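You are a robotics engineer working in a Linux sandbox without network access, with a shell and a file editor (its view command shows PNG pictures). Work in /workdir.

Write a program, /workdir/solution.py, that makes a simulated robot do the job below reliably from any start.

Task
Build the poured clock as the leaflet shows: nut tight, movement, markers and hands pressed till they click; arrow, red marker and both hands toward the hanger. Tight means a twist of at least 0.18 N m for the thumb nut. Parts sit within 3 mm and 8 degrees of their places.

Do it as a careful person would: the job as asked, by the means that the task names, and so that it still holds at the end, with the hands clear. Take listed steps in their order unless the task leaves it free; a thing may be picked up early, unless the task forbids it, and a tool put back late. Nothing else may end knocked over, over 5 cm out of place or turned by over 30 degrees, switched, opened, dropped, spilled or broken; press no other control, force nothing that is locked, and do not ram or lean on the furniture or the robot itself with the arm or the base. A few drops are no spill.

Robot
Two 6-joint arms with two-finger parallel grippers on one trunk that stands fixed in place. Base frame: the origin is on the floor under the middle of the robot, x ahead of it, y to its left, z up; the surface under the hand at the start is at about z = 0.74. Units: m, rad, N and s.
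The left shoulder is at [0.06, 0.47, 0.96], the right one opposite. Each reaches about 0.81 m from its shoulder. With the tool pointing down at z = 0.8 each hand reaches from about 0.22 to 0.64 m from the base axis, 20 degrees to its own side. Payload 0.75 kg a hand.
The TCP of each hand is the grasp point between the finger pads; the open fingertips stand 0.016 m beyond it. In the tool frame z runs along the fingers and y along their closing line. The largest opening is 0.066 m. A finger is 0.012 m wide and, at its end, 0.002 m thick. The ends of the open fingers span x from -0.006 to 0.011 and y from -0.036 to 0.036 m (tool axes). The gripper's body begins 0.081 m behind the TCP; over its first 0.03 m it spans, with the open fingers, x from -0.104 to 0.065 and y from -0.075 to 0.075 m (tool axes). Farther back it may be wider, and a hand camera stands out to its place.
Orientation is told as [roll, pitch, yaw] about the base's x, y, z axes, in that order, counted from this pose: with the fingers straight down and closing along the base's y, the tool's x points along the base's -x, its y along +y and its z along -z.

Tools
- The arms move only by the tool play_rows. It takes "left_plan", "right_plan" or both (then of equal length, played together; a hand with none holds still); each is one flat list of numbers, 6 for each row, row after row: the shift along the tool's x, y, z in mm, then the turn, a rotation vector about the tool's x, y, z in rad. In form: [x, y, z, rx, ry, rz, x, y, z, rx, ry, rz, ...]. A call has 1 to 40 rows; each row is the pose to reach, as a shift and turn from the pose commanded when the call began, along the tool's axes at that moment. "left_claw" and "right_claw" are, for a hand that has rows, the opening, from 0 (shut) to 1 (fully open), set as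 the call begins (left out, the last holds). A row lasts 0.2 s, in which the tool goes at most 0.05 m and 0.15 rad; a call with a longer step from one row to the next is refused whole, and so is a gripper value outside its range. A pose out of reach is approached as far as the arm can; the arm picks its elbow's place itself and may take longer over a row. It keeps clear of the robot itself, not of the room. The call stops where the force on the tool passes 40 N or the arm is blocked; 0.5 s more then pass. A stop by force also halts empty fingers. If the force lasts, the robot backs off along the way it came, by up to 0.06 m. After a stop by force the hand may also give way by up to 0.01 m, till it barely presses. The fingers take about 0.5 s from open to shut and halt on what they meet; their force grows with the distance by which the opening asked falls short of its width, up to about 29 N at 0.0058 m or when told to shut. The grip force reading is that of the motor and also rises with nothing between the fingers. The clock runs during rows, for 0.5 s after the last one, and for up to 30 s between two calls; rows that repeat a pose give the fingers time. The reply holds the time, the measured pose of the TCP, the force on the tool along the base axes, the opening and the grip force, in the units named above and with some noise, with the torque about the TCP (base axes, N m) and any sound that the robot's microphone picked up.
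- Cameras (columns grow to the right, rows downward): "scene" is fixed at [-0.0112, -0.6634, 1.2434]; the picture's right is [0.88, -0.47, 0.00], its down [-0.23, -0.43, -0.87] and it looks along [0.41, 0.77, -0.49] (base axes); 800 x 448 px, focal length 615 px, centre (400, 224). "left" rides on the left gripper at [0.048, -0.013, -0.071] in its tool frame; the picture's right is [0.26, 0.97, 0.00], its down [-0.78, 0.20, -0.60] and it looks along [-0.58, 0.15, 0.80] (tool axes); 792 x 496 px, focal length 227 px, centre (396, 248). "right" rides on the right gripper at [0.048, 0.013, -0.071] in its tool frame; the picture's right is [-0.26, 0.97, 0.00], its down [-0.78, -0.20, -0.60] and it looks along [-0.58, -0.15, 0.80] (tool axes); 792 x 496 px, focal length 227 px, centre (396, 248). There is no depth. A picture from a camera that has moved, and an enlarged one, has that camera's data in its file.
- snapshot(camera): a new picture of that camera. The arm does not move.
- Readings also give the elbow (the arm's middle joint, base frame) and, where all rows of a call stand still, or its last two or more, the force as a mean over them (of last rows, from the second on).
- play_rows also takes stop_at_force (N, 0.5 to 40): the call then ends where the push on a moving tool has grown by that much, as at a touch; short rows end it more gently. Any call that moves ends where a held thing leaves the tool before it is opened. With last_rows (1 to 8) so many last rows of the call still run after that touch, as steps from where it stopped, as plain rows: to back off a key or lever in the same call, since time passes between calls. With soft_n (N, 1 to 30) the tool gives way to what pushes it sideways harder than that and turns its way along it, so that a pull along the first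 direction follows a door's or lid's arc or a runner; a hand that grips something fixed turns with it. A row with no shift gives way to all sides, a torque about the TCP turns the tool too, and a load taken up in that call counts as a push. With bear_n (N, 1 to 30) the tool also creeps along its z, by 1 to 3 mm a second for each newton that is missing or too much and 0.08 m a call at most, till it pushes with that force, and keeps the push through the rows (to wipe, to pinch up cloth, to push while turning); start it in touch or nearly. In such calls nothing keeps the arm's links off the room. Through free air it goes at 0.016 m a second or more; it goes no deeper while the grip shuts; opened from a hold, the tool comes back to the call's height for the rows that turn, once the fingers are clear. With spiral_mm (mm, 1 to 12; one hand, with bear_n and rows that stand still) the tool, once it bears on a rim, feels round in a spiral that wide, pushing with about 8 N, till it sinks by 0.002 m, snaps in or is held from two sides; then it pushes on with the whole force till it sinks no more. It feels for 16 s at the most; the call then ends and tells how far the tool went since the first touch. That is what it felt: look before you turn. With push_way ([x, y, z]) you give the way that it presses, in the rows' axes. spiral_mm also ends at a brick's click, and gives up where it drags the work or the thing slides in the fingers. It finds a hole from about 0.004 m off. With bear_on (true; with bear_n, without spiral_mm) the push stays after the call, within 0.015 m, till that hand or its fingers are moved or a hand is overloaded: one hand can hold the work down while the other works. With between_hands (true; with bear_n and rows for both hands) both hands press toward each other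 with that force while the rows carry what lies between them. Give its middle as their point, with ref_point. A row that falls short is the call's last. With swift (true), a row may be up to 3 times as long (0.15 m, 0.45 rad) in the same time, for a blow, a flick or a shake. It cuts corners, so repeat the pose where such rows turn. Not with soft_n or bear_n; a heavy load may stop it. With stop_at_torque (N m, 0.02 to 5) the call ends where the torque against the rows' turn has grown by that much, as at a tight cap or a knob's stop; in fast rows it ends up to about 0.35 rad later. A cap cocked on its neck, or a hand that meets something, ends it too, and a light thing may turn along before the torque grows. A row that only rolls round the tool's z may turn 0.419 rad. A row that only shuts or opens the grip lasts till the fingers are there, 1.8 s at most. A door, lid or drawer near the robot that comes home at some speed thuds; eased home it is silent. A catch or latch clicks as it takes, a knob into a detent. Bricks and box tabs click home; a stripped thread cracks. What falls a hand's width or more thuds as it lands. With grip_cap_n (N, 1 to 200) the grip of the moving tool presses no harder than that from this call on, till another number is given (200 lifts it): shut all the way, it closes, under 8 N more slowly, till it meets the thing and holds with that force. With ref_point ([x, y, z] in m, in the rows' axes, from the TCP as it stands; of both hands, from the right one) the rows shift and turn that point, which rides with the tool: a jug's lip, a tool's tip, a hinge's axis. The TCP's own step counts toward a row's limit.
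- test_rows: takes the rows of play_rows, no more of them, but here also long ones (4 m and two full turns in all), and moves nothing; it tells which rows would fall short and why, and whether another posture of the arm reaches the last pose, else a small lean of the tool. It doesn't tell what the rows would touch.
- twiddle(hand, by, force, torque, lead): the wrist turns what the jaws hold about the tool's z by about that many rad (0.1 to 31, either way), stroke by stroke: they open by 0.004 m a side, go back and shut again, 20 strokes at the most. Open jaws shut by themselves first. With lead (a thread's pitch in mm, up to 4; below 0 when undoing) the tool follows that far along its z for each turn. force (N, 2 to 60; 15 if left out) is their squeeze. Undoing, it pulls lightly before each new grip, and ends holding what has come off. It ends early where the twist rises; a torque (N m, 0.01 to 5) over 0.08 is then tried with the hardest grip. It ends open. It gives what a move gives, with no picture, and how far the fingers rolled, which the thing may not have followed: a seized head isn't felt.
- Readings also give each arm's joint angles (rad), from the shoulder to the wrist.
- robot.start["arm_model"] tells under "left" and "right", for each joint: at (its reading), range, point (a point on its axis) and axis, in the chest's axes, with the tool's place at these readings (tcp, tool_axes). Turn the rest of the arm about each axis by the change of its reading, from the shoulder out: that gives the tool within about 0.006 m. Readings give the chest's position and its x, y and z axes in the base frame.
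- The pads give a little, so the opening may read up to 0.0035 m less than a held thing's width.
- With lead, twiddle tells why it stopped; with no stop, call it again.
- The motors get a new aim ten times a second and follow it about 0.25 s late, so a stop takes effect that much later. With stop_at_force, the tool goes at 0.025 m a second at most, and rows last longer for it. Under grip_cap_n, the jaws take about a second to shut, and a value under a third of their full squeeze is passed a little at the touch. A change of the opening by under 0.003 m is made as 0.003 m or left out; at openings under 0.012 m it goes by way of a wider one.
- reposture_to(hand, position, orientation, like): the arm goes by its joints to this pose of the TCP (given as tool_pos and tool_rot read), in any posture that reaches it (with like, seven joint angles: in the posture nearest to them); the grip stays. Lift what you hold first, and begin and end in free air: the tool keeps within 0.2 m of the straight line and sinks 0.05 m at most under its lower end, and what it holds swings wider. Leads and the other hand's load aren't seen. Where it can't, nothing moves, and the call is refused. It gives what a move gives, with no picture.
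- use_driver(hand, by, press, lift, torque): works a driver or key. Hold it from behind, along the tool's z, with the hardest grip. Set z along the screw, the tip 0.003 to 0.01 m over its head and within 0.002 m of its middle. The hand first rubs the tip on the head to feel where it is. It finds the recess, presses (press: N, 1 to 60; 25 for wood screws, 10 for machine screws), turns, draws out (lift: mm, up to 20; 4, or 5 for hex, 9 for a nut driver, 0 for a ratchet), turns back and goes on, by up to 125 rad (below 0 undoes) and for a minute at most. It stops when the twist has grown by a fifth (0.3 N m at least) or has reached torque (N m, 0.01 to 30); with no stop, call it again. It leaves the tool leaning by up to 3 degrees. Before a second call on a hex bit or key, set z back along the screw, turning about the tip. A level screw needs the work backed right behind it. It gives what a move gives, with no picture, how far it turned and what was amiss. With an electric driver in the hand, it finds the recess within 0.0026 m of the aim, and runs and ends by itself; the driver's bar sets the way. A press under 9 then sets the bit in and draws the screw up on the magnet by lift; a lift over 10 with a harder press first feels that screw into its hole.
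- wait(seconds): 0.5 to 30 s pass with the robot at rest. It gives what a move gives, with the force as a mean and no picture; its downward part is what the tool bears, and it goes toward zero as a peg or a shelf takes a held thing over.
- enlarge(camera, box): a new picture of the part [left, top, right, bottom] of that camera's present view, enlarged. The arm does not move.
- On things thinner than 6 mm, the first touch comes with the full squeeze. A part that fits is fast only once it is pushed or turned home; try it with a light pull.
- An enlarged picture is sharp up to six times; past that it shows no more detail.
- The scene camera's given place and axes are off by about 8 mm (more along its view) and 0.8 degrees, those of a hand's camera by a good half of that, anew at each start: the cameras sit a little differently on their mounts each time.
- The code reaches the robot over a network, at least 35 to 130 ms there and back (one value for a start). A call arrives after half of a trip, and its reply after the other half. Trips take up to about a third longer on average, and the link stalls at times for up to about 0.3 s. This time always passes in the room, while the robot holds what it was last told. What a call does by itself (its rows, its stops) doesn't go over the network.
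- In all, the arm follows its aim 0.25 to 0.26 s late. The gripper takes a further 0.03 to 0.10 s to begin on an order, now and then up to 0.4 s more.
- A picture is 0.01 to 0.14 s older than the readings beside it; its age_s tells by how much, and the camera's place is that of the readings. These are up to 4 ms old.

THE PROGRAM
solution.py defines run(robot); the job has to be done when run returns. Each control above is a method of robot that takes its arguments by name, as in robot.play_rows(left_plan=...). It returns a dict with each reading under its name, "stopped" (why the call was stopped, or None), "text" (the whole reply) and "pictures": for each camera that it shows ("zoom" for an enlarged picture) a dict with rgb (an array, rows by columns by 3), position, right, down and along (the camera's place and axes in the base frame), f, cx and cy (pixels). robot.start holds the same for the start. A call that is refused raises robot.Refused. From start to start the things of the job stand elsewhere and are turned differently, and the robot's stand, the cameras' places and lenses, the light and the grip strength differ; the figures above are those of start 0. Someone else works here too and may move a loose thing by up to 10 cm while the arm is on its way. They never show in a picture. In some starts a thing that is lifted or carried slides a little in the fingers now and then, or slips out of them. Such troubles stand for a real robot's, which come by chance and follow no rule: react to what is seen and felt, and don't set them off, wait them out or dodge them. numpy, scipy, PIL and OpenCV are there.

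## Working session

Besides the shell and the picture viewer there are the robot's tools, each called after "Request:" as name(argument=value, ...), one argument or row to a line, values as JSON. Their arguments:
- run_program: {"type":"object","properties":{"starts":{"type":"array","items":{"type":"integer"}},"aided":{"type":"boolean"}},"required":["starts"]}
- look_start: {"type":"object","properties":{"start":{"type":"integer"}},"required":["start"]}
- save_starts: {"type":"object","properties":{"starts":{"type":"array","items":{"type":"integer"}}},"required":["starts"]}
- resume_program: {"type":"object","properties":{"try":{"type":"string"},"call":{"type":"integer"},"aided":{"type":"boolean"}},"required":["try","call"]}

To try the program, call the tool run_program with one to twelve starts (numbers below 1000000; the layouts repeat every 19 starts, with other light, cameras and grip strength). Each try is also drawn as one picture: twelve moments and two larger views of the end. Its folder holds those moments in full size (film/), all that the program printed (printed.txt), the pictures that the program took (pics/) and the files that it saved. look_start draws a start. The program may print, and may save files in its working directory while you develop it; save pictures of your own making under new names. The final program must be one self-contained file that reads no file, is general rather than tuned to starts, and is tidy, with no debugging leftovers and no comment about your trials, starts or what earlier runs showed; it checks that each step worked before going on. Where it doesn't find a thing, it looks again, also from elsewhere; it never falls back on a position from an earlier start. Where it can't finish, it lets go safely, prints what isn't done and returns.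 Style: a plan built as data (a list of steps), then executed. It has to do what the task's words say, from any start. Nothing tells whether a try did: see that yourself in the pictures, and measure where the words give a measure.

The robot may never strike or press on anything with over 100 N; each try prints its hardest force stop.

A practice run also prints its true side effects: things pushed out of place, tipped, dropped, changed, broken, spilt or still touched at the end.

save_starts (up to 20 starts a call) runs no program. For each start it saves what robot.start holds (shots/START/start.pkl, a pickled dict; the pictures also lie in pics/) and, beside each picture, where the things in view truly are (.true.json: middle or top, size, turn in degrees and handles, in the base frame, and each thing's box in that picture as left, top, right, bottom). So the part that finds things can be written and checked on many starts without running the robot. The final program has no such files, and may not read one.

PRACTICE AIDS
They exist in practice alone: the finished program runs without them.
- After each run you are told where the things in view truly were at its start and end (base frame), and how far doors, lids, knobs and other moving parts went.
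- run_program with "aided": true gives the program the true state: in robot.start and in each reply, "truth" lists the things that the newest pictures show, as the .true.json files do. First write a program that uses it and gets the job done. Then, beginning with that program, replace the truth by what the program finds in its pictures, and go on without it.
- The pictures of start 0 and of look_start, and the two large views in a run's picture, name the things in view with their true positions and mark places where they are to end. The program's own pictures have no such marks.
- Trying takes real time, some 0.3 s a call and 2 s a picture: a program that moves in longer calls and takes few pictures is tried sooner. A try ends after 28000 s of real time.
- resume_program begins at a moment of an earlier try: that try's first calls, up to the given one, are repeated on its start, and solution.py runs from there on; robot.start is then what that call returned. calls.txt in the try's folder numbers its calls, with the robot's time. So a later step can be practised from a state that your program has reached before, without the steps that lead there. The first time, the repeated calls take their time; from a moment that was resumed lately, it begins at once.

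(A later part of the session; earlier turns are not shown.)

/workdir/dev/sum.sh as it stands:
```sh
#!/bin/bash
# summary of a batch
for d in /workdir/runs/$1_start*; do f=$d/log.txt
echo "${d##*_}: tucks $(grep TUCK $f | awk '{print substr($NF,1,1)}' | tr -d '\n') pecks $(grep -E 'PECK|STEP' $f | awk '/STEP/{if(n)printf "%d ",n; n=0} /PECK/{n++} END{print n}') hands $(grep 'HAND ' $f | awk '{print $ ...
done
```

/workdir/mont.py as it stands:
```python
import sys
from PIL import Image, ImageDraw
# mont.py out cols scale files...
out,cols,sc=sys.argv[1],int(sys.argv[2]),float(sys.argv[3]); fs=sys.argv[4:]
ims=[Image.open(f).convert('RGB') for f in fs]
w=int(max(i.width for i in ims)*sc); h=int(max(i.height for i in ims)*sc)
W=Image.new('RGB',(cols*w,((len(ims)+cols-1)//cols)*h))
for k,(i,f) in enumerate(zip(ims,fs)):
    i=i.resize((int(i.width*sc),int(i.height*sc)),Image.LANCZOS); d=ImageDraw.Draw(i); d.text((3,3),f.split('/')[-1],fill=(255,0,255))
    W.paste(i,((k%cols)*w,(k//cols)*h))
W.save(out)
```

Request:
run_program(
  starts=[88,89,90,91,92,93,94,95,96,97,98,103],
)

```text
start 88: the program ran to its end; ended at 726 s after 547 calls; force stops 0; side effects: none; picture: runs/059_start88/film.png
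truly, at the start (base frame, m): clock case middle [0.343, 0.195, 0.753], turned 71.0 degrees; poured dial middle [0.447, 0.474, 0.792], turned -100.0 degrees; rubber washer middle [0.439, -0.027, 0.754], turned 96.0 degrees; clock movement middle [0.291, 0.5, 0.771], turned -100.0 degrees; thumb nut middle [0.531, -0.196, 0.748], turned -109.0 degrees; twelve marker middle [0.296, -0.145, 0.75], turned 96.0 degrees; hour marker middle [0.351, -0.191, 0.75], turned 96.0 degrees; hour marker middle [0.284, -0.041, 0.75], turned 96.0 degrees; quarter marker middle [0.34, -0.087, 0.75], turned 96.0 degrees; hour marker middle [0.395, -0.134, 0.75], turned 96.0 degrees; hour marker middle [0.302, -0.196, 0.75], turned 96.0 degrees; quarter marker middle [0.384, -0.03, 0.75], turned 96.0 degrees; hour marker middle [0.29, -0.093, 0.75], turned 96.0 degrees; hour marker middle [0.345, -0.139, 0.75], turned 96.0 degrees; quarter marker middle [0.401, -0.185, 0.75], turned 96.0 degrees; hour marker middle [0.334, -0.036, 0.75], turned 96.0 degrees
truly, at the end (base frame, m): clock case middle [0.347, 0.127, 0.753], turned -62.0 degrees; poured dial middle [0.326, 0.116, 0.769], turned -61.0 degrees; rubber washer middle [0.326, 0.116, 0.774], turned 117.0 degrees; clock movement middle [0.322, 0.114, 0.775], turned -61.0 degrees; thumb nut middle [0.327, 0.116, 0.78], turned -132.0 degrees; twelve marker middle [0.394, 0.154, 0.778], turned 168.0 degrees; hour marker middle [0.393, 0.076, 0.778], turned 158.0 degrees; hour marker middle [0.259, 0.156, 0.778], turned 65.0 degrees; quarter marker middle [0.258, 0.078, 0.778], turned 69.0 degrees; hour marker middle [0.286, 0.049, 0.778], turned 75.0 degrees; hour marker middle [0.325, 0.038, 0.778], turned 97.0 degrees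; quarter marker middle [0.288, 0.184, 0.778], turned -176.0 degrees; hour marker middle [0.248, 0.117, 0.778], turned 54.0 degrees; hour marker middle [0.404, 0.114, 0.778], turned 147.0 degrees; quarter marker middle [0.364, 0.047, 0.778], turned 126.0 degrees; hour marker middle [0.327, 0.194, 0.778], turned 157.0 degrees
[546] The clock is built.
[547] end; sim 726 real 1343 s

start 89: the program ran to its end; ended at 801 s after 587 calls; force stops 0; side effects: none; picture: runs/059_start89/film.png
truly, at the start (base frame, m): clock case middle [0.377, -0.021, 0.753], turned -107.0 degrees; poured dial middle [0.467, 0.319, 0.792], turned -84.0 degrees; rubber washer middle [0.436, -0.195, 0.754], turned 92.0 degrees; clock movement middle [0.309, 0.304, 0.771], turned -84.0 degrees; thumb nut middle [0.567, -0.21, 0.744], turned 38.0 degrees; twelve marker middle [0.286, -0.303, 0.75], turned 92.0 degrees; hour marker middle [0.338, -0.353, 0.75], turned 92.0 degrees; hour marker middle [0.281, -0.199, 0.75], turned 92.0 degrees; quarter marker middle [0.333, -0.249, 0.75], turned 92.0 degrees; hour marker middle [0.386, -0.298, 0.75], turned 92.0 degrees; hour marker middle [0.288, -0.355, 0.75], turned 92.0 degrees; quarter marker middle [0.381, -0.195, 0.75], turned 92.0 degrees; hour marker middle [0.283, -0.251, 0.75], turned 92.0 degrees; hour marker middle [0.336, -0.301, 0.75], turned 92.0 degrees; quarter marker middle [0.388, -0.35, 0.75], turned 92.0 degrees; hour marker middle [0.331, -0.197, 0.75], turned 92.0 degrees
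truly, at the end (base frame, m): clock case middle [0.353, 0.003, 0.753], turned -68.0 degrees; poured dial middle [0.332, -0.006, 0.77], turned -67.0 degrees; rubber washer middle [0.332, -0.007, 0.774], turned 83.0 degrees; clock movement middle [0.327, -0.008, 0.775], turned -68.0 degrees; thumb nut middle [0.331, -0.006, 0.78], turned 6.0 degrees; twelve marker middle [0.404, 0.024, 0.778], turned 42.0 degrees; hour marker middle [0.393, -0.054, 0.778], turned 92.0 degrees; hour marker middle [0.27, 0.041, 0.778], turned 94.0 degrees; quarter marker middle [0.259, -0.036, 0.778], turned 121.0 degrees; hour marker middle [0.284, -0.068, 0.778], turned 82.0 degrees; hour marker middle [0.321, -0.084, 0.778], turned 94.0 degrees; quarter marker middle [0.302, 0.066, 0.778], turned 91.0 degrees; hour marker middle [0.254, 0.004, 0.778], turned 95.0 degrees; hour marker middle [0.409, -0.016, 0.778], turned 42.0 degrees; quarter marker middle [0.361, -0.078, 0.778], turned 93.0 degrees; hour marker middle [0.342, 0.071, 0.778], turned 51.0 degrees
[208] tighten the thumb nut: the nut slides out of the fingers
[586] The clock is built.
[587] end; sim 801 real 1473 s

start 90: the program ran to its end; ended at 926 s after 673 calls; force stops 0; side effects: none; picture: runs/059_start90/film.png
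truly, at the start (base frame, m): clock case middle [0.438, 0.127, 0.753], turned -14.0 degrees; poured dial middle [0.507, 0.392, 0.792], turned -101.0 degrees; rubber washer middle [0.499, -0.067, 0.754], turned 88.0 degrees; clock movement middle [0.352, 0.421, 0.771], turned -101.0 degrees; thumb nut middle [0.582, -0.078, 0.748], turned -41.0 degrees; twelve marker middle [0.341, -0.163, 0.75], turned 88.0 degrees; hour marker middle [0.389, -0.216, 0.75], turned 88.0 degrees; hour marker middle [0.344, -0.059, 0.75], turned 88.0 degrees; quarter marker middle [0.392, -0.112, 0.75], turned 88.0 degrees; hour marker middle [0.44, -0.166, 0.75], turned 88.0 degrees; hour marker middle [0.339, -0.215, 0.75], turned 88.0 degrees; quarter marker middle [0.444, -0.062, 0.75], turned 88.0 degrees; hour marker middle [0.342, -0.111, 0.75], turned 88.0 degrees; hour marker middle [0.391, -0.164, 0.75], turned 88.0 degrees; quarter marker middle [0.439, -0.218, 0.75], turned 88.0 degrees; hour marker middle [0.394, -0.06, 0.75], turned 88.0 degrees
truly, at the end (base frame, m): clock case middle [0.354, 0.1, 0.753], turned -50.0 degrees; poured dial middle [0.336, 0.085, 0.77], turned -51.0 degrees; rubber washer middle [0.336, 0.086, 0.774], turned 97.0 degrees; clock movement middle [0.332, 0.082, 0.775], turned -50.0 degrees; thumb nut middle [0.336, 0.085, 0.78], turned -81.0 degrees; twelve marker middle [0.396, 0.135, 0.778], turned 50.0 degrees; hour marker middle [0.349, 0.008, 0.778], turned 78.0 degrees; hour marker middle [0.323, 0.162, 0.778], turned 163.0 degrees; quarter marker middle [0.276, 0.036, 0.778], turned 53.0 degrees; hour marker middle [0.308, 0.012, 0.778], turned 87.0 degrees; hour marker middle [0.409, 0.058, 0.778], turned 41.0 degrees; quarter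 marker middle [0.286, 0.146, 0.778], turned 79.0 degrees; hour marker middle [0.363, 0.158, 0.778], turned 152.0 degrees; hour marker middle [0.413, 0.098, 0.778], turned 42.0 degrees; quarter marker middle [0.385, 0.025, 0.778], turned 92.0 degrees; hour marker middle [0.263, 0.113, 0.778], turned 98.0 degrees
[127] slip on the thumb nut: the thumb nut is no longer where it was
[672] The clock is built.
[673] end; sim 926 real 1827 s

start 91: the program ran to its end; ended at 766 s after 601 calls; force stops 0; side effects: none; picture: runs/059_start91/film.png
truly, at the start (base frame, m): clock case middle [0.398, 0.116, 0.753], turned 25.0 degrees; poured dial middle [0.459, 0.39, 0.792], turned -86.0 degrees; rubber washer middle [0.449, -0.083, 0.754], turned 91.0 degrees; clock movement middle [0.301, 0.379, 0.771], turned -86.0 degrees; thumb nut middle [0.505, -0.111, 0.748], turned -165.0 degrees; twelve marker middle [0.297, -0.187, 0.75], turned 91.0 degrees; hour marker middle [0.348, -0.238, 0.75], turned 91.0 degrees; hour marker middle [0.294, -0.083, 0.75], turned 91.0 degrees; quarter marker middle [0.345, -0.134, 0.75], turned 91.0 degrees; hour marker middle [0.397, -0.185, 0.75], turned 91.0 degrees; hour marker middle [0.298, -0.239, 0.75], turned 91.0 degrees; quarter marker middle [0.394, -0.081, 0.75], turned 91.0 degrees; hour marker middle [0.295, -0.135, 0.75], turned 91.0 degrees; hour marker middle [0.347, -0.186, 0.75], turned 91.0 degrees; quarter marker middle [0.398, -0.237, 0.75], turned 91.0 degrees; hour marker middle [0.344, -0.082, 0.75], turned 91.0 degrees
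truly, at the end (base frame, m): clock case middle [0.343, 0.076, 0.753], turned -59.0 degrees; poured dial middle [0.322, 0.064, 0.77], turned -60.0 degrees; rubber washer middle [0.323, 0.064, 0.774], turned -158.0 degrees; clock movement middle [0.319, 0.062, 0.775], turned -59.0 degrees; thumb nut middle [0.323, 0.064, 0.78], turned 179.0 degrees; twelve marker middle [0.39, 0.103, 0.778], turned 54.0 degrees; hour marker middle [0.39, 0.025, 0.778], turned 41.0 degrees; hour marker middle [0.255, 0.103, 0.778], turned 83.0 degrees; quarter marker middle [0.255, 0.025, 0.778], turned 113.0 degrees; hour marker middle [0.284, -0.004, 0.778], turned 74.0 degrees; hour marker middle [0.323, -0.014, 0.778], turned 91.0 degrees; quarter marker middle [0.283, 0.131, 0.778], turned 74.0 degrees; hour marker middle [0.361, 0.132, 0.778], turned 152.0 degrees; hour marker middle [0.4, 0.064, 0.778], turned 52.0 degrees; quarter marker middle [0.362, -0.003, 0.778], turned 90.0 degrees; hour marker middle [0.322, 0.142, 0.778], turned 155.0 degrees
[600] The clock is built.
[601] end; sim 766 real 1445 s

start 92: the program ran to its end; ended at 833 s after 627 calls; force stops 0; side effects: none; picture: runs/059_start92/film.png
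truly, at the start (base frame, m): clock case middle [0.393, 0.017, 0.753], turned -83.0 degrees; poured dial middle [0.466, 0.374, 0.792], turned -95.0 degrees; rubber washer middle [0.447, -0.14, 0.754], turned 90.0 degrees; clock movement middle [0.309, 0.389, 0.771], turned -95.0 degrees; thumb nut middle [0.575, -0.115, 0.744], turned 90.0 degrees; twelve marker middle [0.292, -0.241, 0.75], turned 90.0 degrees; hour marker middle [0.342, -0.293, 0.75], turned 90.0 degrees; hour marker middle [0.292, -0.137, 0.75], turned 90.0 degrees; quarter marker middle [0.342, -0.189, 0.75], turned 90.0 degrees; hour marker middle [0.392, -0.241, 0.75], turned 90.0 degrees; hour marker middle [0.292, -0.293, 0.75], turned 90.0 degrees; quarter marker middle [0.392, -0.137, 0.75], turned 90.0 degrees; hour marker middle [0.292, -0.189, 0.75], turned 90.0 degrees; hour marker middle [0.342, -0.241, 0.75], turned 90.0 degrees; quarter marker middle [0.392, -0.293, 0.75], turned 90.0 degrees; hour marker middle [0.342, -0.137, 0.75], turned 90.0 degrees
truly, at the end (base frame, m): clock case middle [0.349, 0.028, 0.753], turned -57.0 degrees; poured dial middle [0.33, 0.015, 0.77], turned -57.0 degrees; rubber washer middle [0.33, 0.015, 0.774], turned 82.0 degrees; clock movement middle [0.325, 0.013, 0.775], turned -57.0 degrees; thumb nut middle [0.33, 0.015, 0.78], turned 83.0 degrees; twelve marker middle [0.395, 0.057, 0.778], turned 40.0 degrees; hour marker middle [0.408, 0.019, 0.778], turned 40.0 degrees; hour marker middle [0.326, 0.093, 0.778], turned 38.0 degrees; quarter marker middle [0.288, 0.08, 0.778], turned 170.0 degrees; hour marker middle [0.252, 0.011, 0.778], turned 137.0 degrees; hour marker middle [0.294, -0.054, 0.778], turned 72.0 degrees; quarter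 marker middle [0.264, -0.027, 0.778], turned 40.0 degrees; hour marker middle [0.334, -0.063, 0.778], turned 88.0 degrees; hour marker middle [0.365, 0.084, 0.778], turned 50.0 degrees; quarter marker middle [0.372, -0.051, 0.778], turned 89.0 degrees; hour marker middle [0.399, -0.021, 0.778], turned 90.0 degrees
[250] press on the brass marker at 9: the brass marker is no longer where it was
[626] The clock is built.
[627] end; sim 833 real 1543 s

start 93: the program ran to its end; ended at 764 s after 624 calls; force stops 0; side effects: none; picture: runs/059_start93/film.png
truly, at the start (base frame, m): clock case middle [0.451, 0.099, 0.753], turned -108.0 degrees; poured dial middle [0.473, 0.342, 0.792], turned -89.0 degrees; rubber washer middle [0.492, -0.127, 0.754], turned 88.0 degrees; clock movement middle [0.315, 0.339, 0.771], turned -89.0 degrees; thumb nut middle [0.644, -0.147, 0.744], turned -69.0 degrees; twelve marker middle [0.334, -0.224, 0.75], turned 88.0 degrees; hour marker middle [0.383, -0.277, 0.75], turned 88.0 degrees; hour marker middle [0.337, -0.12, 0.75], turned 88.0 degrees; quarter marker middle [0.385, -0.173, 0.75], turned 88.0 degrees; hour marker middle [0.434, -0.227, 0.75], turned 88.0 degrees; hour marker middle [0.333, -0.276, 0.75], turned 88.0 degrees; quarter marker middle [0.437, -0.123, 0.75], turned 88.0 degrees; hour marker middle [0.335, -0.172, 0.75], turned 88.0 degrees; hour marker middle [0.384, -0.225, 0.75], turned 88.0 degrees; quarter marker middle [0.433, -0.279, 0.75], turned 88.0 degrees; hour marker middle [0.387, -0.121, 0.75], turned 88.0 degrees
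truly, at the end (base frame, m): clock case middle [0.355, 0.029, 0.753], turned -64.0 degrees; poured dial middle [0.334, 0.017, 0.77], turned -63.0 degrees; rubber washer middle [0.335, 0.018, 0.774], turned 57.0 degrees; clock movement middle [0.329, 0.016, 0.775], turned -64.0 degrees; thumb nut middle [0.334, 0.018, 0.78], turned -97.0 degrees; twelve marker middle [0.404, 0.053, 0.778], turned 49.0 degrees; hour marker middle [0.33, -0.061, 0.778], turned 89.0 degrees; hour marker middle [0.338, 0.095, 0.778], turned 46.0 degrees; quarter marker middle [0.265, -0.018, 0.778], turned 120.0 degrees; hour marker middle [0.292, -0.048, 0.778], turned 77.0 degrees; hour marker middle [0.4, -0.025, 0.778], turned 89.0 degrees; quarter marker middle [0.298, 0.087, 0.778], turned 99.0 degrees; hour marker middle [0.376, 0.083, 0.778], turned 50.0 degrees; hour marker middle [0.412, 0.013, 0.778], turned 59.0 degrees; quarter marker middle [0.37, -0.052, 0.778], turned 84.0 degrees; hour marker middle [0.269, 0.06, 0.778], turned 89.0 degrees
[29] set the case ready: stopped in row 5 (left hand): the held thing left the tool; the commanded pose is now the measured one
[42] set the case ready: the case is no longer where it was
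[623] The clock is built.
[624] end; sim 764 real 1447 s

start 94: the program ran to its end; ended at 778 s after 614 calls; force stops 0; side effects: none; picture: runs/059_start94/film.png
truly, at the start (base frame, m): clock case middle [0.418, 0.173, 0.753], turned 59.0 degrees; poured dial middle [0.513, 0.481, 0.792], turned -80.0 degrees; rubber washer middle [0.489, -0.087, 0.754], turned 90.0 degrees; clock movement middle [0.357, 0.455, 0.771], turned -80.0 degrees; thumb nut middle [0.547, -0.071, 0.748], turned 75.0 degrees; twelve marker middle [0.334, -0.188, 0.75], turned 90.0 degrees; hour marker middle [0.384, -0.24, 0.75], turned 90.0 degrees; hour marker middle [0.334, -0.084, 0.75], turned 90.0 degrees; quarter marker middle [0.384, -0.136, 0.75], turned 90.0 degrees; hour marker middle [0.434, -0.188, 0.75], turned 90.0 degrees; hour marker middle [0.334, -0.24, 0.75], turned 90.0 degrees; quarter marker middle [0.434, -0.084, 0.75], turned 90.0 degrees; hour marker middle [0.334, -0.136, 0.75], turned 90.0 degrees; hour marker middle [0.384, -0.188, 0.75], turned 90.0 degrees; quarter marker middle [0.434, -0.24, 0.75], turned 90.0 degrees; hour marker middle [0.384, -0.084, 0.75], turned 90.0 degrees
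truly, at the end (base frame, m): clock case middle [0.347, 0.068, 0.753], turned -70.0 degrees; poured dial middle [0.324, 0.061, 0.77], turned -70.0 degrees; rubber washer middle [0.324, 0.061, 0.774], turned 97.0 degrees; clock movement middle [0.32, 0.059, 0.775], turned -70.0 degrees; thumb nut middle [0.324, 0.061, 0.78], turned 57.0 degrees; twelve marker middle [0.397, 0.087, 0.778], turned 53.0 degrees; hour marker middle [0.31, -0.016, 0.778], turned 91.0 degrees; hour marker middle [0.338, 0.137, 0.778], turned 140.0 degrees; quarter marker middle [0.251, 0.034, 0.778], turned 121.0 degrees; hour marker middle [0.274, 0.001, 0.778], turned 69.0 degrees; hour marker middle [0.384, 0.01, 0.778], turned 151.0 degrees; quarter marker middle [0.297, 0.134, 0.778], turned 84.0 degrees; hour marker middle [0.374, 0.12, 0.778], turned 141.0 degrees; hour marker middle [0.401, 0.047, 0.778], turned 59.0 degrees; quarter marker middle [0.35, -0.013, 0.778], turned 90.0 degrees; hour marker middle [0.264, 0.111, 0.778], turned 99.0 degrees
[613] The clock is built.
[614] end; sim 778 real 1402 s

start 95: the program ran to its end; ended at 719 s after 562 calls; force stops 0; side effects: none; picture: runs/059_start95/film.png
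truly, at the start (base frame, m): clock case middle [0.39, 0.11, 0.753], turned -78.0 degrees; poured dial middle [0.447, 0.382, 0.792], turned -81.0 degrees; rubber washer middle [0.442, -0.126, 0.754], turned 89.0 degrees; clock movement middle [0.291, 0.356, 0.771], turned -81.0 degrees; thumb nut middle [0.496, -0.149, 0.748], turned -31.0 degrees; twelve marker middle [0.286, -0.224, 0.75], turned 89.0 degrees; hour marker middle [0.335, -0.277, 0.75], turned 89.0 degrees; hour marker middle [0.287, -0.12, 0.75], turned 89.0 degrees; quarter marker middle [0.336, -0.173, 0.75], turned 89.0 degrees; hour marker middle [0.386, -0.226, 0.75], turned 89.0 degrees; hour marker middle [0.285, -0.276, 0.75], turned 89.0 degrees; quarter marker middle [0.387, -0.122, 0.75], turned 89.0 degrees; hour marker middle [0.286, -0.172, 0.75], turned 89.0 degrees; hour marker middle [0.336, -0.225, 0.75], turned 89.0 degrees; quarter marker middle [0.385, -0.278, 0.75], turned 89.0 degrees; hour marker middle [0.337, -0.121, 0.75], turned 89.0 degrees
truly, at the end (base frame, m): clock case middle [0.362, 0.035, 0.753], turned -69.0 degrees; poured dial middle [0.34, 0.026, 0.77], turned -68.0 degrees; rubber washer middle [0.34, 0.027, 0.774], turned 93.0 degrees; clock movement middle [0.336, 0.025, 0.775], turned -69.0 degrees; thumb nut middle [0.34, 0.026, 0.78], turned -61.0 degrees; twelve marker middle [0.413, 0.055, 0.778], turned 38.0 degrees; hour marker middle [0.402, -0.022, 0.778], turned 92.0 degrees; quarter marker middle [0.268, -0.004, 0.778], turned 108.0 degrees; hour marker middle [0.293, -0.036, 0.778], turned 69.0 degrees; hour marker middle [0.33, -0.051, 0.778], turned 90.0 degrees; quarter marker middle [0.311, 0.098, 0.778], turned 69.0 degrees;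 hour marker middle [0.263, 0.037, 0.778], turned 88.0 degrees; hour marker middle [0.418, 0.015, 0.778], turned 36.0 degrees; quarter marker middle [0.37, -0.046, 0.778], turned 90.0 degrees; hour marker middle [0.351, 0.103, 0.778], turned 50.0 degrees; hour marker middle [0.388, 0.087, 0.778], turned 60.0 degrees
[561] The clock is built.
[562] end; sim 719 real 1356 s

start 96: the program ran to its end; ended at 770 s after 580 calls; force stops 0; side effects: none; picture: runs/059_start96/film.png
truly, at the start (base frame, m): clock case middle [0.443, 0.038, 0.753], turned 33.0 degrees; poured dial middle [0.488, 0.299, 0.792], turned -89.0 degrees; rubber washer middle [0.494, -0.189, 0.754], turned 89.0 degrees; clock movement middle [0.33, 0.295, 0.771], turned -89.0 degrees; thumb nut middle [0.727, -0.268, 0.744], turned -110.0 degrees; twelve marker middle [0.337, -0.287, 0.75], turned 89.0 degrees; hour marker middle [0.386, -0.34, 0.75], turned 89.0 degrees; hour marker middle [0.339, -0.183, 0.75], turned 89.0 degrees; quarter marker middle [0.388, -0.236, 0.75], turned 89.0 degrees; hour marker middle [0.437, -0.289, 0.75], turned 89.0 degrees; hour marker middle [0.336, -0.339, 0.75], turned 89.0 degrees; quarter marker middle [0.439, -0.185, 0.75], turned 89.0 degrees; hour marker middle [0.338, -0.235, 0.75], turned 89.0 degrees; hour marker middle [0.387, -0.288, 0.75], turned 89.0 degrees; quarter marker middle [0.436, -0.341, 0.75], turned 89.0 degrees; hour marker middle [0.389, -0.184, 0.75], turned 89.0 degrees
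truly, at the end (base frame, m): clock case middle [0.341, -0.002, 0.753], turned -62.0 degrees; poured dial middle [0.321, -0.014, 0.77], turned -62.0 degrees; rubber washer middle [0.321, -0.014, 0.774], turned 82.0 degrees; clock movement middle [0.316, -0.015, 0.775], turned -61.0 degrees; thumb nut middle [0.321, -0.013, 0.78], turned -126.0 degrees; twelve marker middle [0.389, 0.023, 0.778], turned 48.0 degrees; hour marker middle [0.318, -0.092, 0.778], turned 89.0 degrees; hour marker middle [0.323, 0.064, 0.778], turned 59.0 degrees; quarter marker middle [0.252, -0.051, 0.778], turned 139.0 degrees; hour marker middle [0.28, -0.08, 0.778], turned 90.0 degrees; hour marker middle [0.387, -0.055, 0.778], turned 88.0 degrees; quarter marker middle [0.284, 0.055, 0.778], turned 99.0 degrees; hour marker middle [0.362, 0.053, 0.778], turned 47.0 degrees; hour marker middle [0.243, -0.012, 0.778], turned 158.0 degrees; quarter marker middle [0.358, -0.083, 0.778], turned 91.0 degrees; hour marker middle [0.254, 0.027, 0.778], turned 90.0 degrees
[49] press the movement into the case: the movement is no longer where it was
[97] lay the dial on the case: stopped in row 2 (left hand): the held thing left the tool; the commanded pose is now the measured one
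[410] press on the white marker at 7: the white marker is no longer where it was
[579] The clock is built.
[580] end; sim 770 real 1428 s

start 97: the program ran to its end; ended at 826 s after 633 calls; force stops 0; side effects: none; picture: runs/059_start97/film.png
truly, at the start (base frame, m): clock case middle [0.499, 0.133, 0.753], turned -158.0 degrees; poured dial middle [0.478, 0.463, 0.792], turned -93.0 degrees; rubber washer middle [0.502, -0.084, 0.754], turned 90.0 degrees; clock movement middle [0.321, 0.473, 0.771], turned -93.0 degrees; thumb nut middle [0.59, -0.119, 0.748], turned 136.0 degrees; twelve marker middle [0.347, -0.186, 0.75], turned 90.0 degrees; hour marker middle [0.398, -0.237, 0.75], turned 90.0 degrees; hour marker middle [0.347, -0.082, 0.75], turned 90.0 degrees; quarter marker middle [0.397, -0.133, 0.75], turned 90.0 degrees; hour marker middle [0.447, -0.185, 0.75], turned 90.0 degrees; hour marker middle [0.348, -0.238, 0.75], turned 90.0 degrees; quarter marker middle [0.447, -0.081, 0.75], turned 90.0 degrees; hour marker middle [0.347, -0.134, 0.75], turned 90.0 degrees; hour marker middle [0.397, -0.185, 0.75], turned 90.0 degrees; quarter marker middle [0.448, -0.237, 0.75], turned 90.0 degrees; hour marker middle [0.397, -0.081, 0.75], turned 90.0 degrees
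truly, at the end (base frame, m): clock case middle [0.363, 0.074, 0.753], turned -62.0 degrees; poured dial middle [0.342, 0.062, 0.77], turned -63.0 degrees; rubber washer middle [0.342, 0.062, 0.774], turned 80.0 degrees; clock movement middle [0.338, 0.06, 0.775], turned -62.0 degrees; thumb nut middle [0.342, 0.062, 0.78], turned 142.0 degrees; twelve marker middle [0.411, 0.098, 0.778], turned 62.0 degrees; hour marker middle [0.338, -0.015, 0.778], turned 91.0 degrees; hour marker middle [0.345, 0.14, 0.778], turned 153.0 degrees; quarter marker middle [0.272, 0.027, 0.778], turned 112.0 degrees; hour marker middle [0.3, -0.003, 0.778], turned 80.0 degrees; hour marker middle [0.407, 0.02, 0.778], turned 43.0 degrees; quarter marker middle [0.306, 0.132, 0.778], turned 82.0 degrees; hour marker middle [0.384, 0.128, 0.778], turned 154.0 degrees; hour marker middle [0.42, 0.059, 0.778], turned 59.0 degrees; quarter marker middle [0.378, -0.007, 0.778], turned 92.0 degrees; hour marker middle [0.276, 0.105, 0.778], turned 105.0 degrees
[50] press the movement into the case: stopped in row 5 (left hand): the held thing left the tool; the commanded pose is now the measur
[632] The clock is built.
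[633] end; sim 826 real 1631 s

start 98: the program ran to its end; ended at 824 s after 598 calls; force stops 0; side effects: none; picture: runs/059_start98/film.png
truly, at the start (base frame, m): clock case middle [0.371, 0.112, 0.753], turned 135.0 degrees; poured dial middle [0.472, 0.413, 0.792], turned -94.0 degrees; rubber washer middle [0.44, -0.096, 0.754], turned 92.0 degrees; clock movement middle [0.314, 0.423, 0.771], turned -94.0 degrees; thumb nut middle [0.615, -0.159, 0.744], turned -64.0 degrees; twelve marker middle [0.288, -0.202, 0.75], turned 92.0 degrees; hour marker middle [0.339, -0.252, 0.75], turned 92.0 degrees; hour marker middle [0.285, -0.098, 0.75], turned 92.0 degrees; quarter marker middle [0.336, -0.148, 0.75], turned 92.0 degrees; hour marker middle [0.388, -0.199, 0.75], turned 92.0 degrees; hour marker middle [0.289, -0.254, 0.75], turned 92.0 degrees; quarter marker middle [0.385, -0.095, 0.75], turned 92.0 degrees; hour marker middle [0.286, -0.15, 0.75], turned 92.0 degrees; hour marker middle [0.338, -0.2, 0.75], turned 92.0 degrees; quarter marker middle [0.389, -0.251, 0.75], turned 92.0 degrees; hour marker middle [0.335, -0.096, 0.75], turned 92.0 degrees
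truly, at the end (base frame, m): clock case middle [0.347, 0.067, 0.753], turned -71.0 degrees; poured dial middle [0.324, 0.059, 0.77], turned -71.0 degrees; rubber washer middle [0.324, 0.059, 0.774], turned 91.0 degrees; clock movement middle [0.32, 0.057, 0.775], turned -71.0 degrees; thumb nut middle [0.325, 0.059, 0.78], turned -78.0 degrees; twelve marker middle [0.398, 0.084, 0.778], turned 50.0 degrees; hour marker middle [0.383, 0.008, 0.778], turned 45.0 degrees; hour marker middle [0.265, 0.11, 0.778], turned 72.0 degrees; quarter marker middle [0.25, 0.033, 0.778], turned 123.0 degrees; hour marker middle [0.273, 0.0, 0.778], turned 71.0 degrees; hour marker middle [0.309, -0.018, 0.778], turned 93.0 degrees; quarter marker middle [0.299, 0.132, 0.778], turned 74.0 degrees; hour marker middle [0.375, 0.118, 0.778], turned 164.0 degrees; hour marker middle [0.4, 0.044, 0.778], turned 52.0 degrees; quarter marker middle [0.349, -0.015, 0.778], turned 94.0 degrees; hour marker middle [0.339, 0.135, 0.778], turned 154.0 degrees
[597] The clock is built.
[598] end; sim 824 real 1601 s

start 103: the program ran to its end; ended at 850 s after 743 calls; force stops 0; side effects: none; picture: runs/059_start103/film.png
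truly, at the start (base frame, m): clock case middle [0.464, 0.209, 0.753], turned -33.0 degrees; poured dial middle [0.441, 0.489, 0.792], turned -99.0 degrees; rubber washer middle [0.444, 0.005, 0.754], turned 87.0 degrees; clock movement middle [0.285, 0.514, 0.771], turned -99.0 degrees; thumb nut middle [0.625, -0.067, 0.744], turned -152.0 degrees; twelve marker middle [0.284, -0.088, 0.75], turned 87.0 degrees; hour marker middle [0.331, -0.142, 0.75], turned 87.0 degrees; hour marker middle [0.289, 0.016, 0.75], turned 87.0 degrees; quarter marker middle [0.336, -0.038, 0.75], turned 87.0 degrees; hour marker middle [0.383, -0.093, 0.75], turned 87.0 degrees; hour marker middle [0.281, -0.14, 0.75], turned 87.0 degrees; quarter marker middle [0.389, 0.011, 0.75], turned 87.0 degrees; hour marker middle [0.286, -0.036, 0.75], turned 87.0 degrees; hour marker middle [0.334, -0.09, 0.75], turned 87.0 degrees; quarter marker middle [0.381, -0.145, 0.75], turned 87.0 degrees; hour marker middle [0.339, 0.013, 0.75], turned 87.0 degrees
truly, at the end (base frame, m): clock case middle [0.353, 0.179, 0.753], turned -61.0 degrees; poured dial middle [0.332, 0.167, 0.77], turned -61.0 degrees; rubber washer middle [0.332, 0.167, 0.774], turned 86.0 degrees; clock movement middle [0.328, 0.166, 0.775], turned -61.0 degrees; thumb nut middle [0.332, 0.168, 0.78], turned -159.0 degrees; twelve marker middle [0.4, 0.206, 0.778], turned 110.0 degrees; hour marker middle [0.399, 0.128, 0.778], turned 148.0 degrees; hour marker middle [0.265, 0.207, 0.778], turned 157.0 degrees; quarter marker middle [0.264, 0.129, 0.778], turned 88.0 degrees; hour marker middle [0.292, 0.1, 0.778], turned 129.0 degrees; hour marker middle [0.331, 0.089, 0.778], turned 79.0 degrees; quarter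 marker middle [0.294, 0.235, 0.778], turned 157.0 degrees; hour marker middle [0.372, 0.234, 0.778], turned 89.0 degrees; hour marker middle [0.41, 0.167, 0.778], turned 126.0 degrees; quarter marker middle [0.37, 0.099, 0.778], turned 125.0 degrees; hour marker middle [0.333, 0.245, 0.778], turned 119.0 degrees
[460] press on the white marker at 5: the white marker is no longer where it was
[742] The clock is built.
[743] end; sim 850 real 1783 s
```

```bash
cd /workdir; dev/sum.sh 059; grep -h 'HAND ' runs/059_start*/log.txt | awk '{print $(NF-2)}' | sort -n | tr '\n' ' '; for s in 88 89 90 91 92 93 94 95 96 97 98 103; do ls runs/059_start$s/pics/*.png | sort -V | tail -1; done > /tmp/l.txt; python3 mont.py pics/m.png 4 0.5 $(cat /tmp/l.txt)
```

```text
start103: tucks T pecks 1 1 1 1 3 1 2 1 1 1 2 4 13 1 hands -2.0(4.5) -1.0(5.8)  pops 0 nip T f0.03 0.19 0.39;
start88: tucks T pecks 1 1 1 1 1 1 1 1 1 1 2 2 2 1 hands 0.0(4.5) -1.0(5.9)  pops 2 nip T f0.11 0.41 0.4;
start89: tucks FFT pecks 1 1 1 2 1 2 1 1 1 1 1 3 1 1 hands 0.0(4.5) 0.0(5.8)  pops 0 nip F f0.14 0.12 0.02;T f0.15 0.47 0.47;
start90: tucks T pecks 1 2 1 1 2 2 2 1 2 1 2 2 6 2 hands 0.0(4.5) -1.0(5.8)  pops 1 nip T f0.13 0.44 0.47;
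start91: tucks T pecks 1 1 1 1 3 1 1 2 1 2 5 1 1 1 hands 2.0(4.5) 0.0(5.8)  pops 0 nip T f0.07 0.4 0.32;
start92: tucks T pecks 2 1 1 1 1 3 1 1 2 1 5 1 1 1 hands -1.0(4.5) -1.0(5.8)  pops 0 nip T f0.11 0.39 0.44;
start93: tucks T pecks 1 1 1 2 1 1 1 2 2 1 1 1 1 4 hands -1.0(4.5) -1.0(5.9)  pops 0 nip T f0.14 0.42 0.46;
start94: tucks T pecks 4 1 1 1 2 1 1 1 1 1 3 1 1 2 hands 1.0(4.5) 0.0(5.8)  pops 3 nip T f0.08 0.33 0.42;
start95: tucks T pecks 1 1 1 1 1 1 1 1 1 1 1 2 1 3 hands -1.0(4.5) 1.0(5.8)  pops 0 nip T f0.14 0.41 0.47;
start96: tucks FFT pecks 1 1 1 1 1 1 1 1 1 1 2 1 1 1 hands -1.0(4.5) -1.0(5.7)  pops 0 nip T f0.11 0.42 0.44;
start97: tucks T pecks 1 2 1 1 4 3 1 1 2 1 3 2 1 1 hands 1.0(4.5) 0.0(5.8)  pops 0 nip T f0.11 0.37 0.43;
start98: tucks T pecks 1 1 1 1 5 1 1 3 1 1 2 1 1 1 hands 1.0(4.5) 0.0(5.9)  pops 0 nip T f0.08 0.39 0.38;
-2.0 -1.0 -1.0 -1.0 -1.0 -1.0 -1.0 -1.0 -1.0 -1.0 -1.0 0.0 0.0 0.0 0.0 0.0 0.0 0.0 0.0 1.0 1.0 1.0 1.0 2.0 
```

View /workdir/pics/m.png

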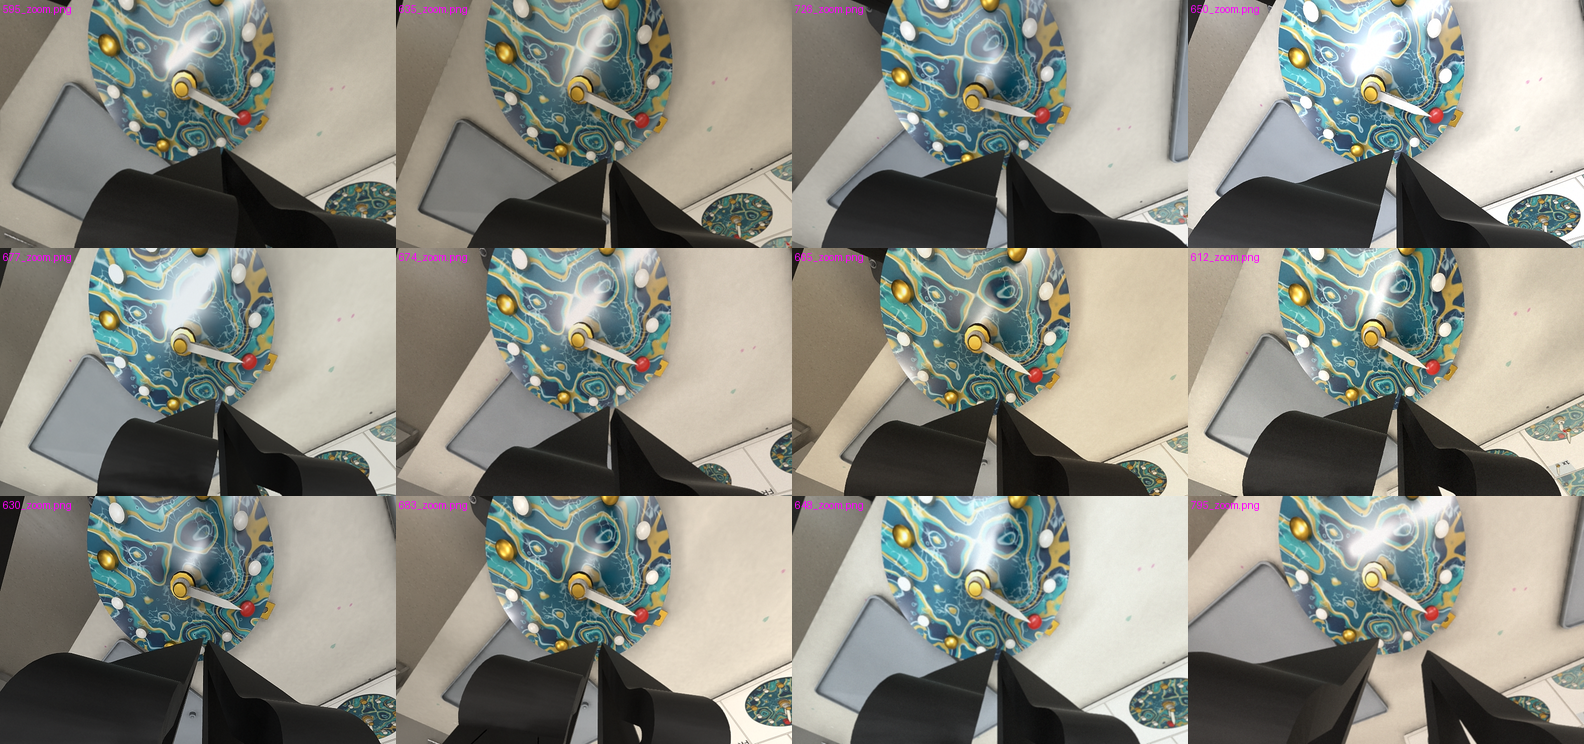

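```bash
cd /workdir && awk '/STEP 21/{p=1} /STEP 22/{p=0} p' runs/059_start103/log.txt | grep -v 'out of reach' | cut -c1-170 | head -70; for s in 88 90 94; do echo == $s; grep -E 'STEP| pop|snap' runs/059_start$s/log.txt | cut -c1-90 | grep -B2 -A3 pop | head -24; done
```

```text
[575 690s] ==== STEP 21 press on the hour hand
[575 690s]    hold left pitch 28 first -26 last 7 cost 3.8
[579 696s]    located [454.3 -63.6 747.6] h-2.1 t0.0 moved [ 9.   2.9 -0.7] 
[583 699s]    take [-0.6  0.2  1.2] mm [-0.4 -0.1  0.2] deg F[-4.7, 7.6, 0.1] w15.9
[585 702s]     refit [ 0.4 -0.  -0.6] mm [-0.7  0.5 -0.2] deg q0.87 n76
[585 702s]     dial [333.3 173.6 773.5] h29.4 t0.5 | [-0.6 -1.   0.4] mm [-0.   0.1 -0. ] deg n196
[594 709s]       lined    [ 0.9 -1.9 14.6] tilt 1.4 h0.4 F[-0.8, 1.9, 4.2] w15.9
[595 710s]       lower 4  [ 1.2 -2.3 13.7] tilt 1.9 h0.2 F[-6.1, 6.8, 23.3] w16.1
[596 711s]       lower -6 [ 0.9 -2.2 13.9] tilt 1.8 h0.3 F[1.8, -2.3, -2.9] w15.9
[596 711s]     PECK hour hand False
[597 711s]     refit [-0.4  0.3 -0. ] mm [-0.6  3.7 -1.1] deg q0.76 n63
[597 711s]     dial [333.1 173.9 773.2] h29.4 t0.4 | [-0.2  0.3 -0.3] mm [ 0.1 -0.  -0. ] deg n183
[603 716s]       lined    [ 1.7 -1.6 14.5] tilt 1.6 h-0.0 F[2.4, 0.0, 5.2] w15.9
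[604 717s]       lower 4  [ 1.9 -1.6 14.3] tilt 1.4 h-0.1 F[-3.0, 5.0, 20.7] w15.9
[605 718s]       lower -6 [ 0.8 -2.7 14.6] tilt 1.7 h0.1 F[3.7, -5.1, -3.0] w15.9
[605 718s]     PECK hour hand False
[606 718s]     refit [ 0.4  0.  -0.9] mm [-1.3  1.   1.1] deg q0.98 n82
[606 718s]     dial [333.3 174.  773.3] h29.4 t0.4 | [0.1 0.1 0.1] mm [-0.  -0.1 -0. ] deg n189
[608 720s]       lined    [ 0.6 -1.9 15. ] tilt 1.1 h0.2 F[-5.2, 6.8, 16.8] w15.9
[609 721s]       lower 4  [ 1.2 -2.  14.2] tilt 1.0 h0.0 F[-6.4, 7.1, 24.8] w15.9
[610 722s]       lower -6 [ 1.  -2.  14.6] tilt 0.9 h-0.1 F[0.6, -1.7, -2.4] w15.9
[610 722s]     PECK hour hand False
[611 722s]     refit [ 0.1 -0.1 -0.8] mm [ 0.3  2.9 -0.5] deg q0.96 n79
[611 722s]     dial [333.1 173.9 773.3] h29.4 t0.4 | [-0.2 -0.1  0. ] mm [-0.   0.2 -0. ] deg n185
[620 730s]       lined    [ 1.5 -2.7 15.1] tilt 1.6 h-0.3 F[1.4, 2.2, 5.9] w15.9
[621 731s]       lower 4  [ 2.  -2.8 14.4] tilt 1.0 h-0.5 F[-4.9, 7.0, 23.8] w15.9
[622 732s]       lower -6 [ 1.6 -3.  14.8] tilt 1.2 h-0.2 F[1.9, -2.5, -1.3] w15.9
[622 732s]     PECK hour hand False
[623 732s]     refit [-0.  -0.  -0.2] mm [0.7 2.7 0.7] deg q0.91 n74
[623 732s]     dial [333.2 173.7 773.3] h29.5 t0.4 | [ 0.1 -0.2 -0. ] mm [ 0.1 -0.   0.1] deg n186
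[625 734s]       lined    [ 0.7 -2.5 14.7] tilt 0.5 h-0.3 F[1.4, -0.5, 3.6] w15.9
[626 735s]       lower 4  [ 1.1 -2.7 14.4] tilt 0.3 h-0.5 F[-5.7, 6.6, 22.7] w15.9
[627 736s]       lower -6 [ 0.7 -3.  14.9] tilt 0.4 h-0.5 F[0.1, -0.1, -0.4] w15.9
[627 736s]     PECK hour hand False
[628 736s]     refit [-0.4  0.2  0.5] mm [-0.8 -0.1 -0.4] deg q0.81 n65
[628 736s]     dial [333.3 173.9 773.3] h29.4 t0.4 | [0.1 0.1 0. ] mm [-0. -0. -0.] deg n199
[635 742s]       lined    [ 1.6 -3.2 14.6] tilt 1.1 h0.1 F[0.0, -0.5, 4.1] w15.9
[636 743s]       lower 4  [ 2.  -3.2 14.3] tilt 1.0 h-0.1 F[-5.6, 5.9, 23.8] w15.9
[637 744s]       lower -6 [ 1.7 -3.5 14.9] tilt 1.1 h0.2 F[2.8, -3.5, -2.9] w15.9
[637 744s]     PECK hour hand False
[638 744s]     refit [-0.  -0.1 -0. ] mm [-0.   0.1 -0.2] deg q0.82 n66
[638 744s]     dial [333.1 173.5 773.2] h29.4 t0.4 | [-0.2 -0.4 -0.1] mm [-0. -0.  0.] deg n200
[639 745s]       lined    [ 0.9 -1.8 14.7] tilt 0.7 h-0.2 F[1.0, -0.7, 1.2] w15.9
[640 746s]       lower 4  [ 1.1 -1.7 14.4] tilt 1.7 h-0.4 F[-4.8, 6.7, 20.2] w15.9
[641 747s]       lower -6 [ 0.6 -1.7 14.7] tilt 1.4 h-0.2 F[-0.2, 0.2, -3.3] w15.9
[641 747s]     PECK hour hand False
[642 747s]     refit [ 0.2  0.1 -0.2] mm [0.1 0.3 0.5] deg q0.79 n63
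[642 747s]     dial [333.1 173.4 773.2] h29.4 t0.5 | [-0.  -0.1 -0. ] mm [-0.1  0.1 -0. ] deg n200
[644 749s]       lined    [ 1.  -2.6 14.7] tilt 0.8 h-0.0 F[-1.5, -0.4, 5.7] w15.9
[645 750s]       lower 4  [ 1.4 -2.8 14.4] tilt 1.5 h-0.4 F[-6.3, 6.6, 22.5] w15.9
[646 751s]       lower -6 [ 1.2 -3.7 14.8] tilt 1.2 h-0.5 F[1.4, -4.5, -3.6] w15.9
[646 751s]     PECK hour hand False
[647 751s]     refit [-0.1 -0.1  0.1] mm [-0.1 -0.2 -0.4] deg q0.80 n64
[647 751s]     dial [333.3 173.9 773.2] h29.5 t0.4 | [ 0.2  0.5 -0. ] mm [ 0.1 -0.2  0.1] deg n202
[652 756s]       lined    [ 1.8 -2.4 14.5] tilt 2.0 h0.0 F[-7.0, 5.7, 19.0] w15.9
[653 757s]       lower 4  [ 2.8 -2.6 13.4] tilt 2.4 h0.0 F[-6.3, 7.9, 26.3] w16.1
[654 758s]       lower -6 [ 2.8 -2.7 13.8] tilt 2.3 h0.3 F[-0.9, -2.4, 1.8] w15.9
[654 758s]     PECK hour hand False
[655 758s]     refit [ 0.1 -0.  -1.7] mm [3.6 7.1 4.7] deg q0.80 n63
[655 758s]     dial [333.4 173.5 773.3] h29.5 t0.4 | [ 0.1 -0.3  0.1] mm [ 0.   0.1 -0. ] deg n196
[665 766s]       lined    [ 1.3 -1.5 14.7] tilt 1.3 h-0.0 F[2.7, 1.4, 6.8] w15.9
[666 767s]       lower 4  [ 1.6 -1.6 14.4] tilt 0.6 h-0.0 F[-4.3, 5.5, 23.7] w15.9
[667 768s]       lower -6 [ 1.3 -1.5 14.8] tilt 0.7 h0.1 F[0.8, 1.3, 0.7] w15.9
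[667 768s]     PECK hour hand False
[668 768s]     refit [-0.1  0.1 -0.2] mm [ 0.1 -0.6  0. ] deg q0.79 n63
[668 768s]     dial [333.5 173.5 773.2] h29.5 t0.4 | [ 0.1 -0.  -0.1] mm [-0.  -0.1  0. ] deg n201
[674 773s]       lined    [ 1.7 -2.7 14.9] tilt 0.5 h-0.0 F[-0.2, 2.0, 9.3] w15.9
[675 774s]       lower 4  [ 2.1 -2.7 14.6] tilt 0.5 h-0.3 F[-5.8, 9.3, 26.7] w15.9
[676 775s]       lower -6 [ 2.2 -3.1 15.1] tilt 0.5 h-0.4 F[0.4, 1.3, 1.0] w15.9
[676 775s]     PECK hour hand False
== 88
[97 138s] ==== STEP 6 slip on the washer
[116 171s] ==== STEP 7 slip on the thumb nut
[131 196s]    !! play_rows pop None
[132 197s]    !! play_rows snap None
[136 205s] ==== STEP 8 tighten the thumb nut
[195 302s]    !! play_rows pop stopped in row 22 (left hand): the torque grew by the amoun
[197 304s]    !! play_rows snap None
[210 317s] ==== STEP 9 press on the red marker
[237 350s]    !! play_rows snap None
== 90
[466 670s]    !! play_rows snap None
[467 671s] ==== STEP 17 press on the white marker at 1
[475 687s]    !! play_rows pop None
[477 688s]    !! play_rows snap None
[505 721s]    !! play_rows snap None
[506 722s] ==== STEP 18 press on the white marker at 5
== 94
[105 149s] ==== STEP 6 slip on the washer
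[125 184s] ==== STEP 7 slip on the thumb nut
[138 202s]    !! play_rows pop None
[139 203s]    !! play_rows snap None
[143 211s] ==== STEP 8 tighten the thumb nut
[194 294s]    !! play_rows pop stopped in row 21 (left hand): the torque grew by the amoun
[197 299s]    !! play_rows snap None
[201 302s]    !! play_rows pop stopped in row 3 (left hand): the torque grew by the amount
[204 304s]    !! play_rows snap None
[208 308s] ==== STEP 9 press on the red marker
[267 373s]    !! play_rows snap None
```

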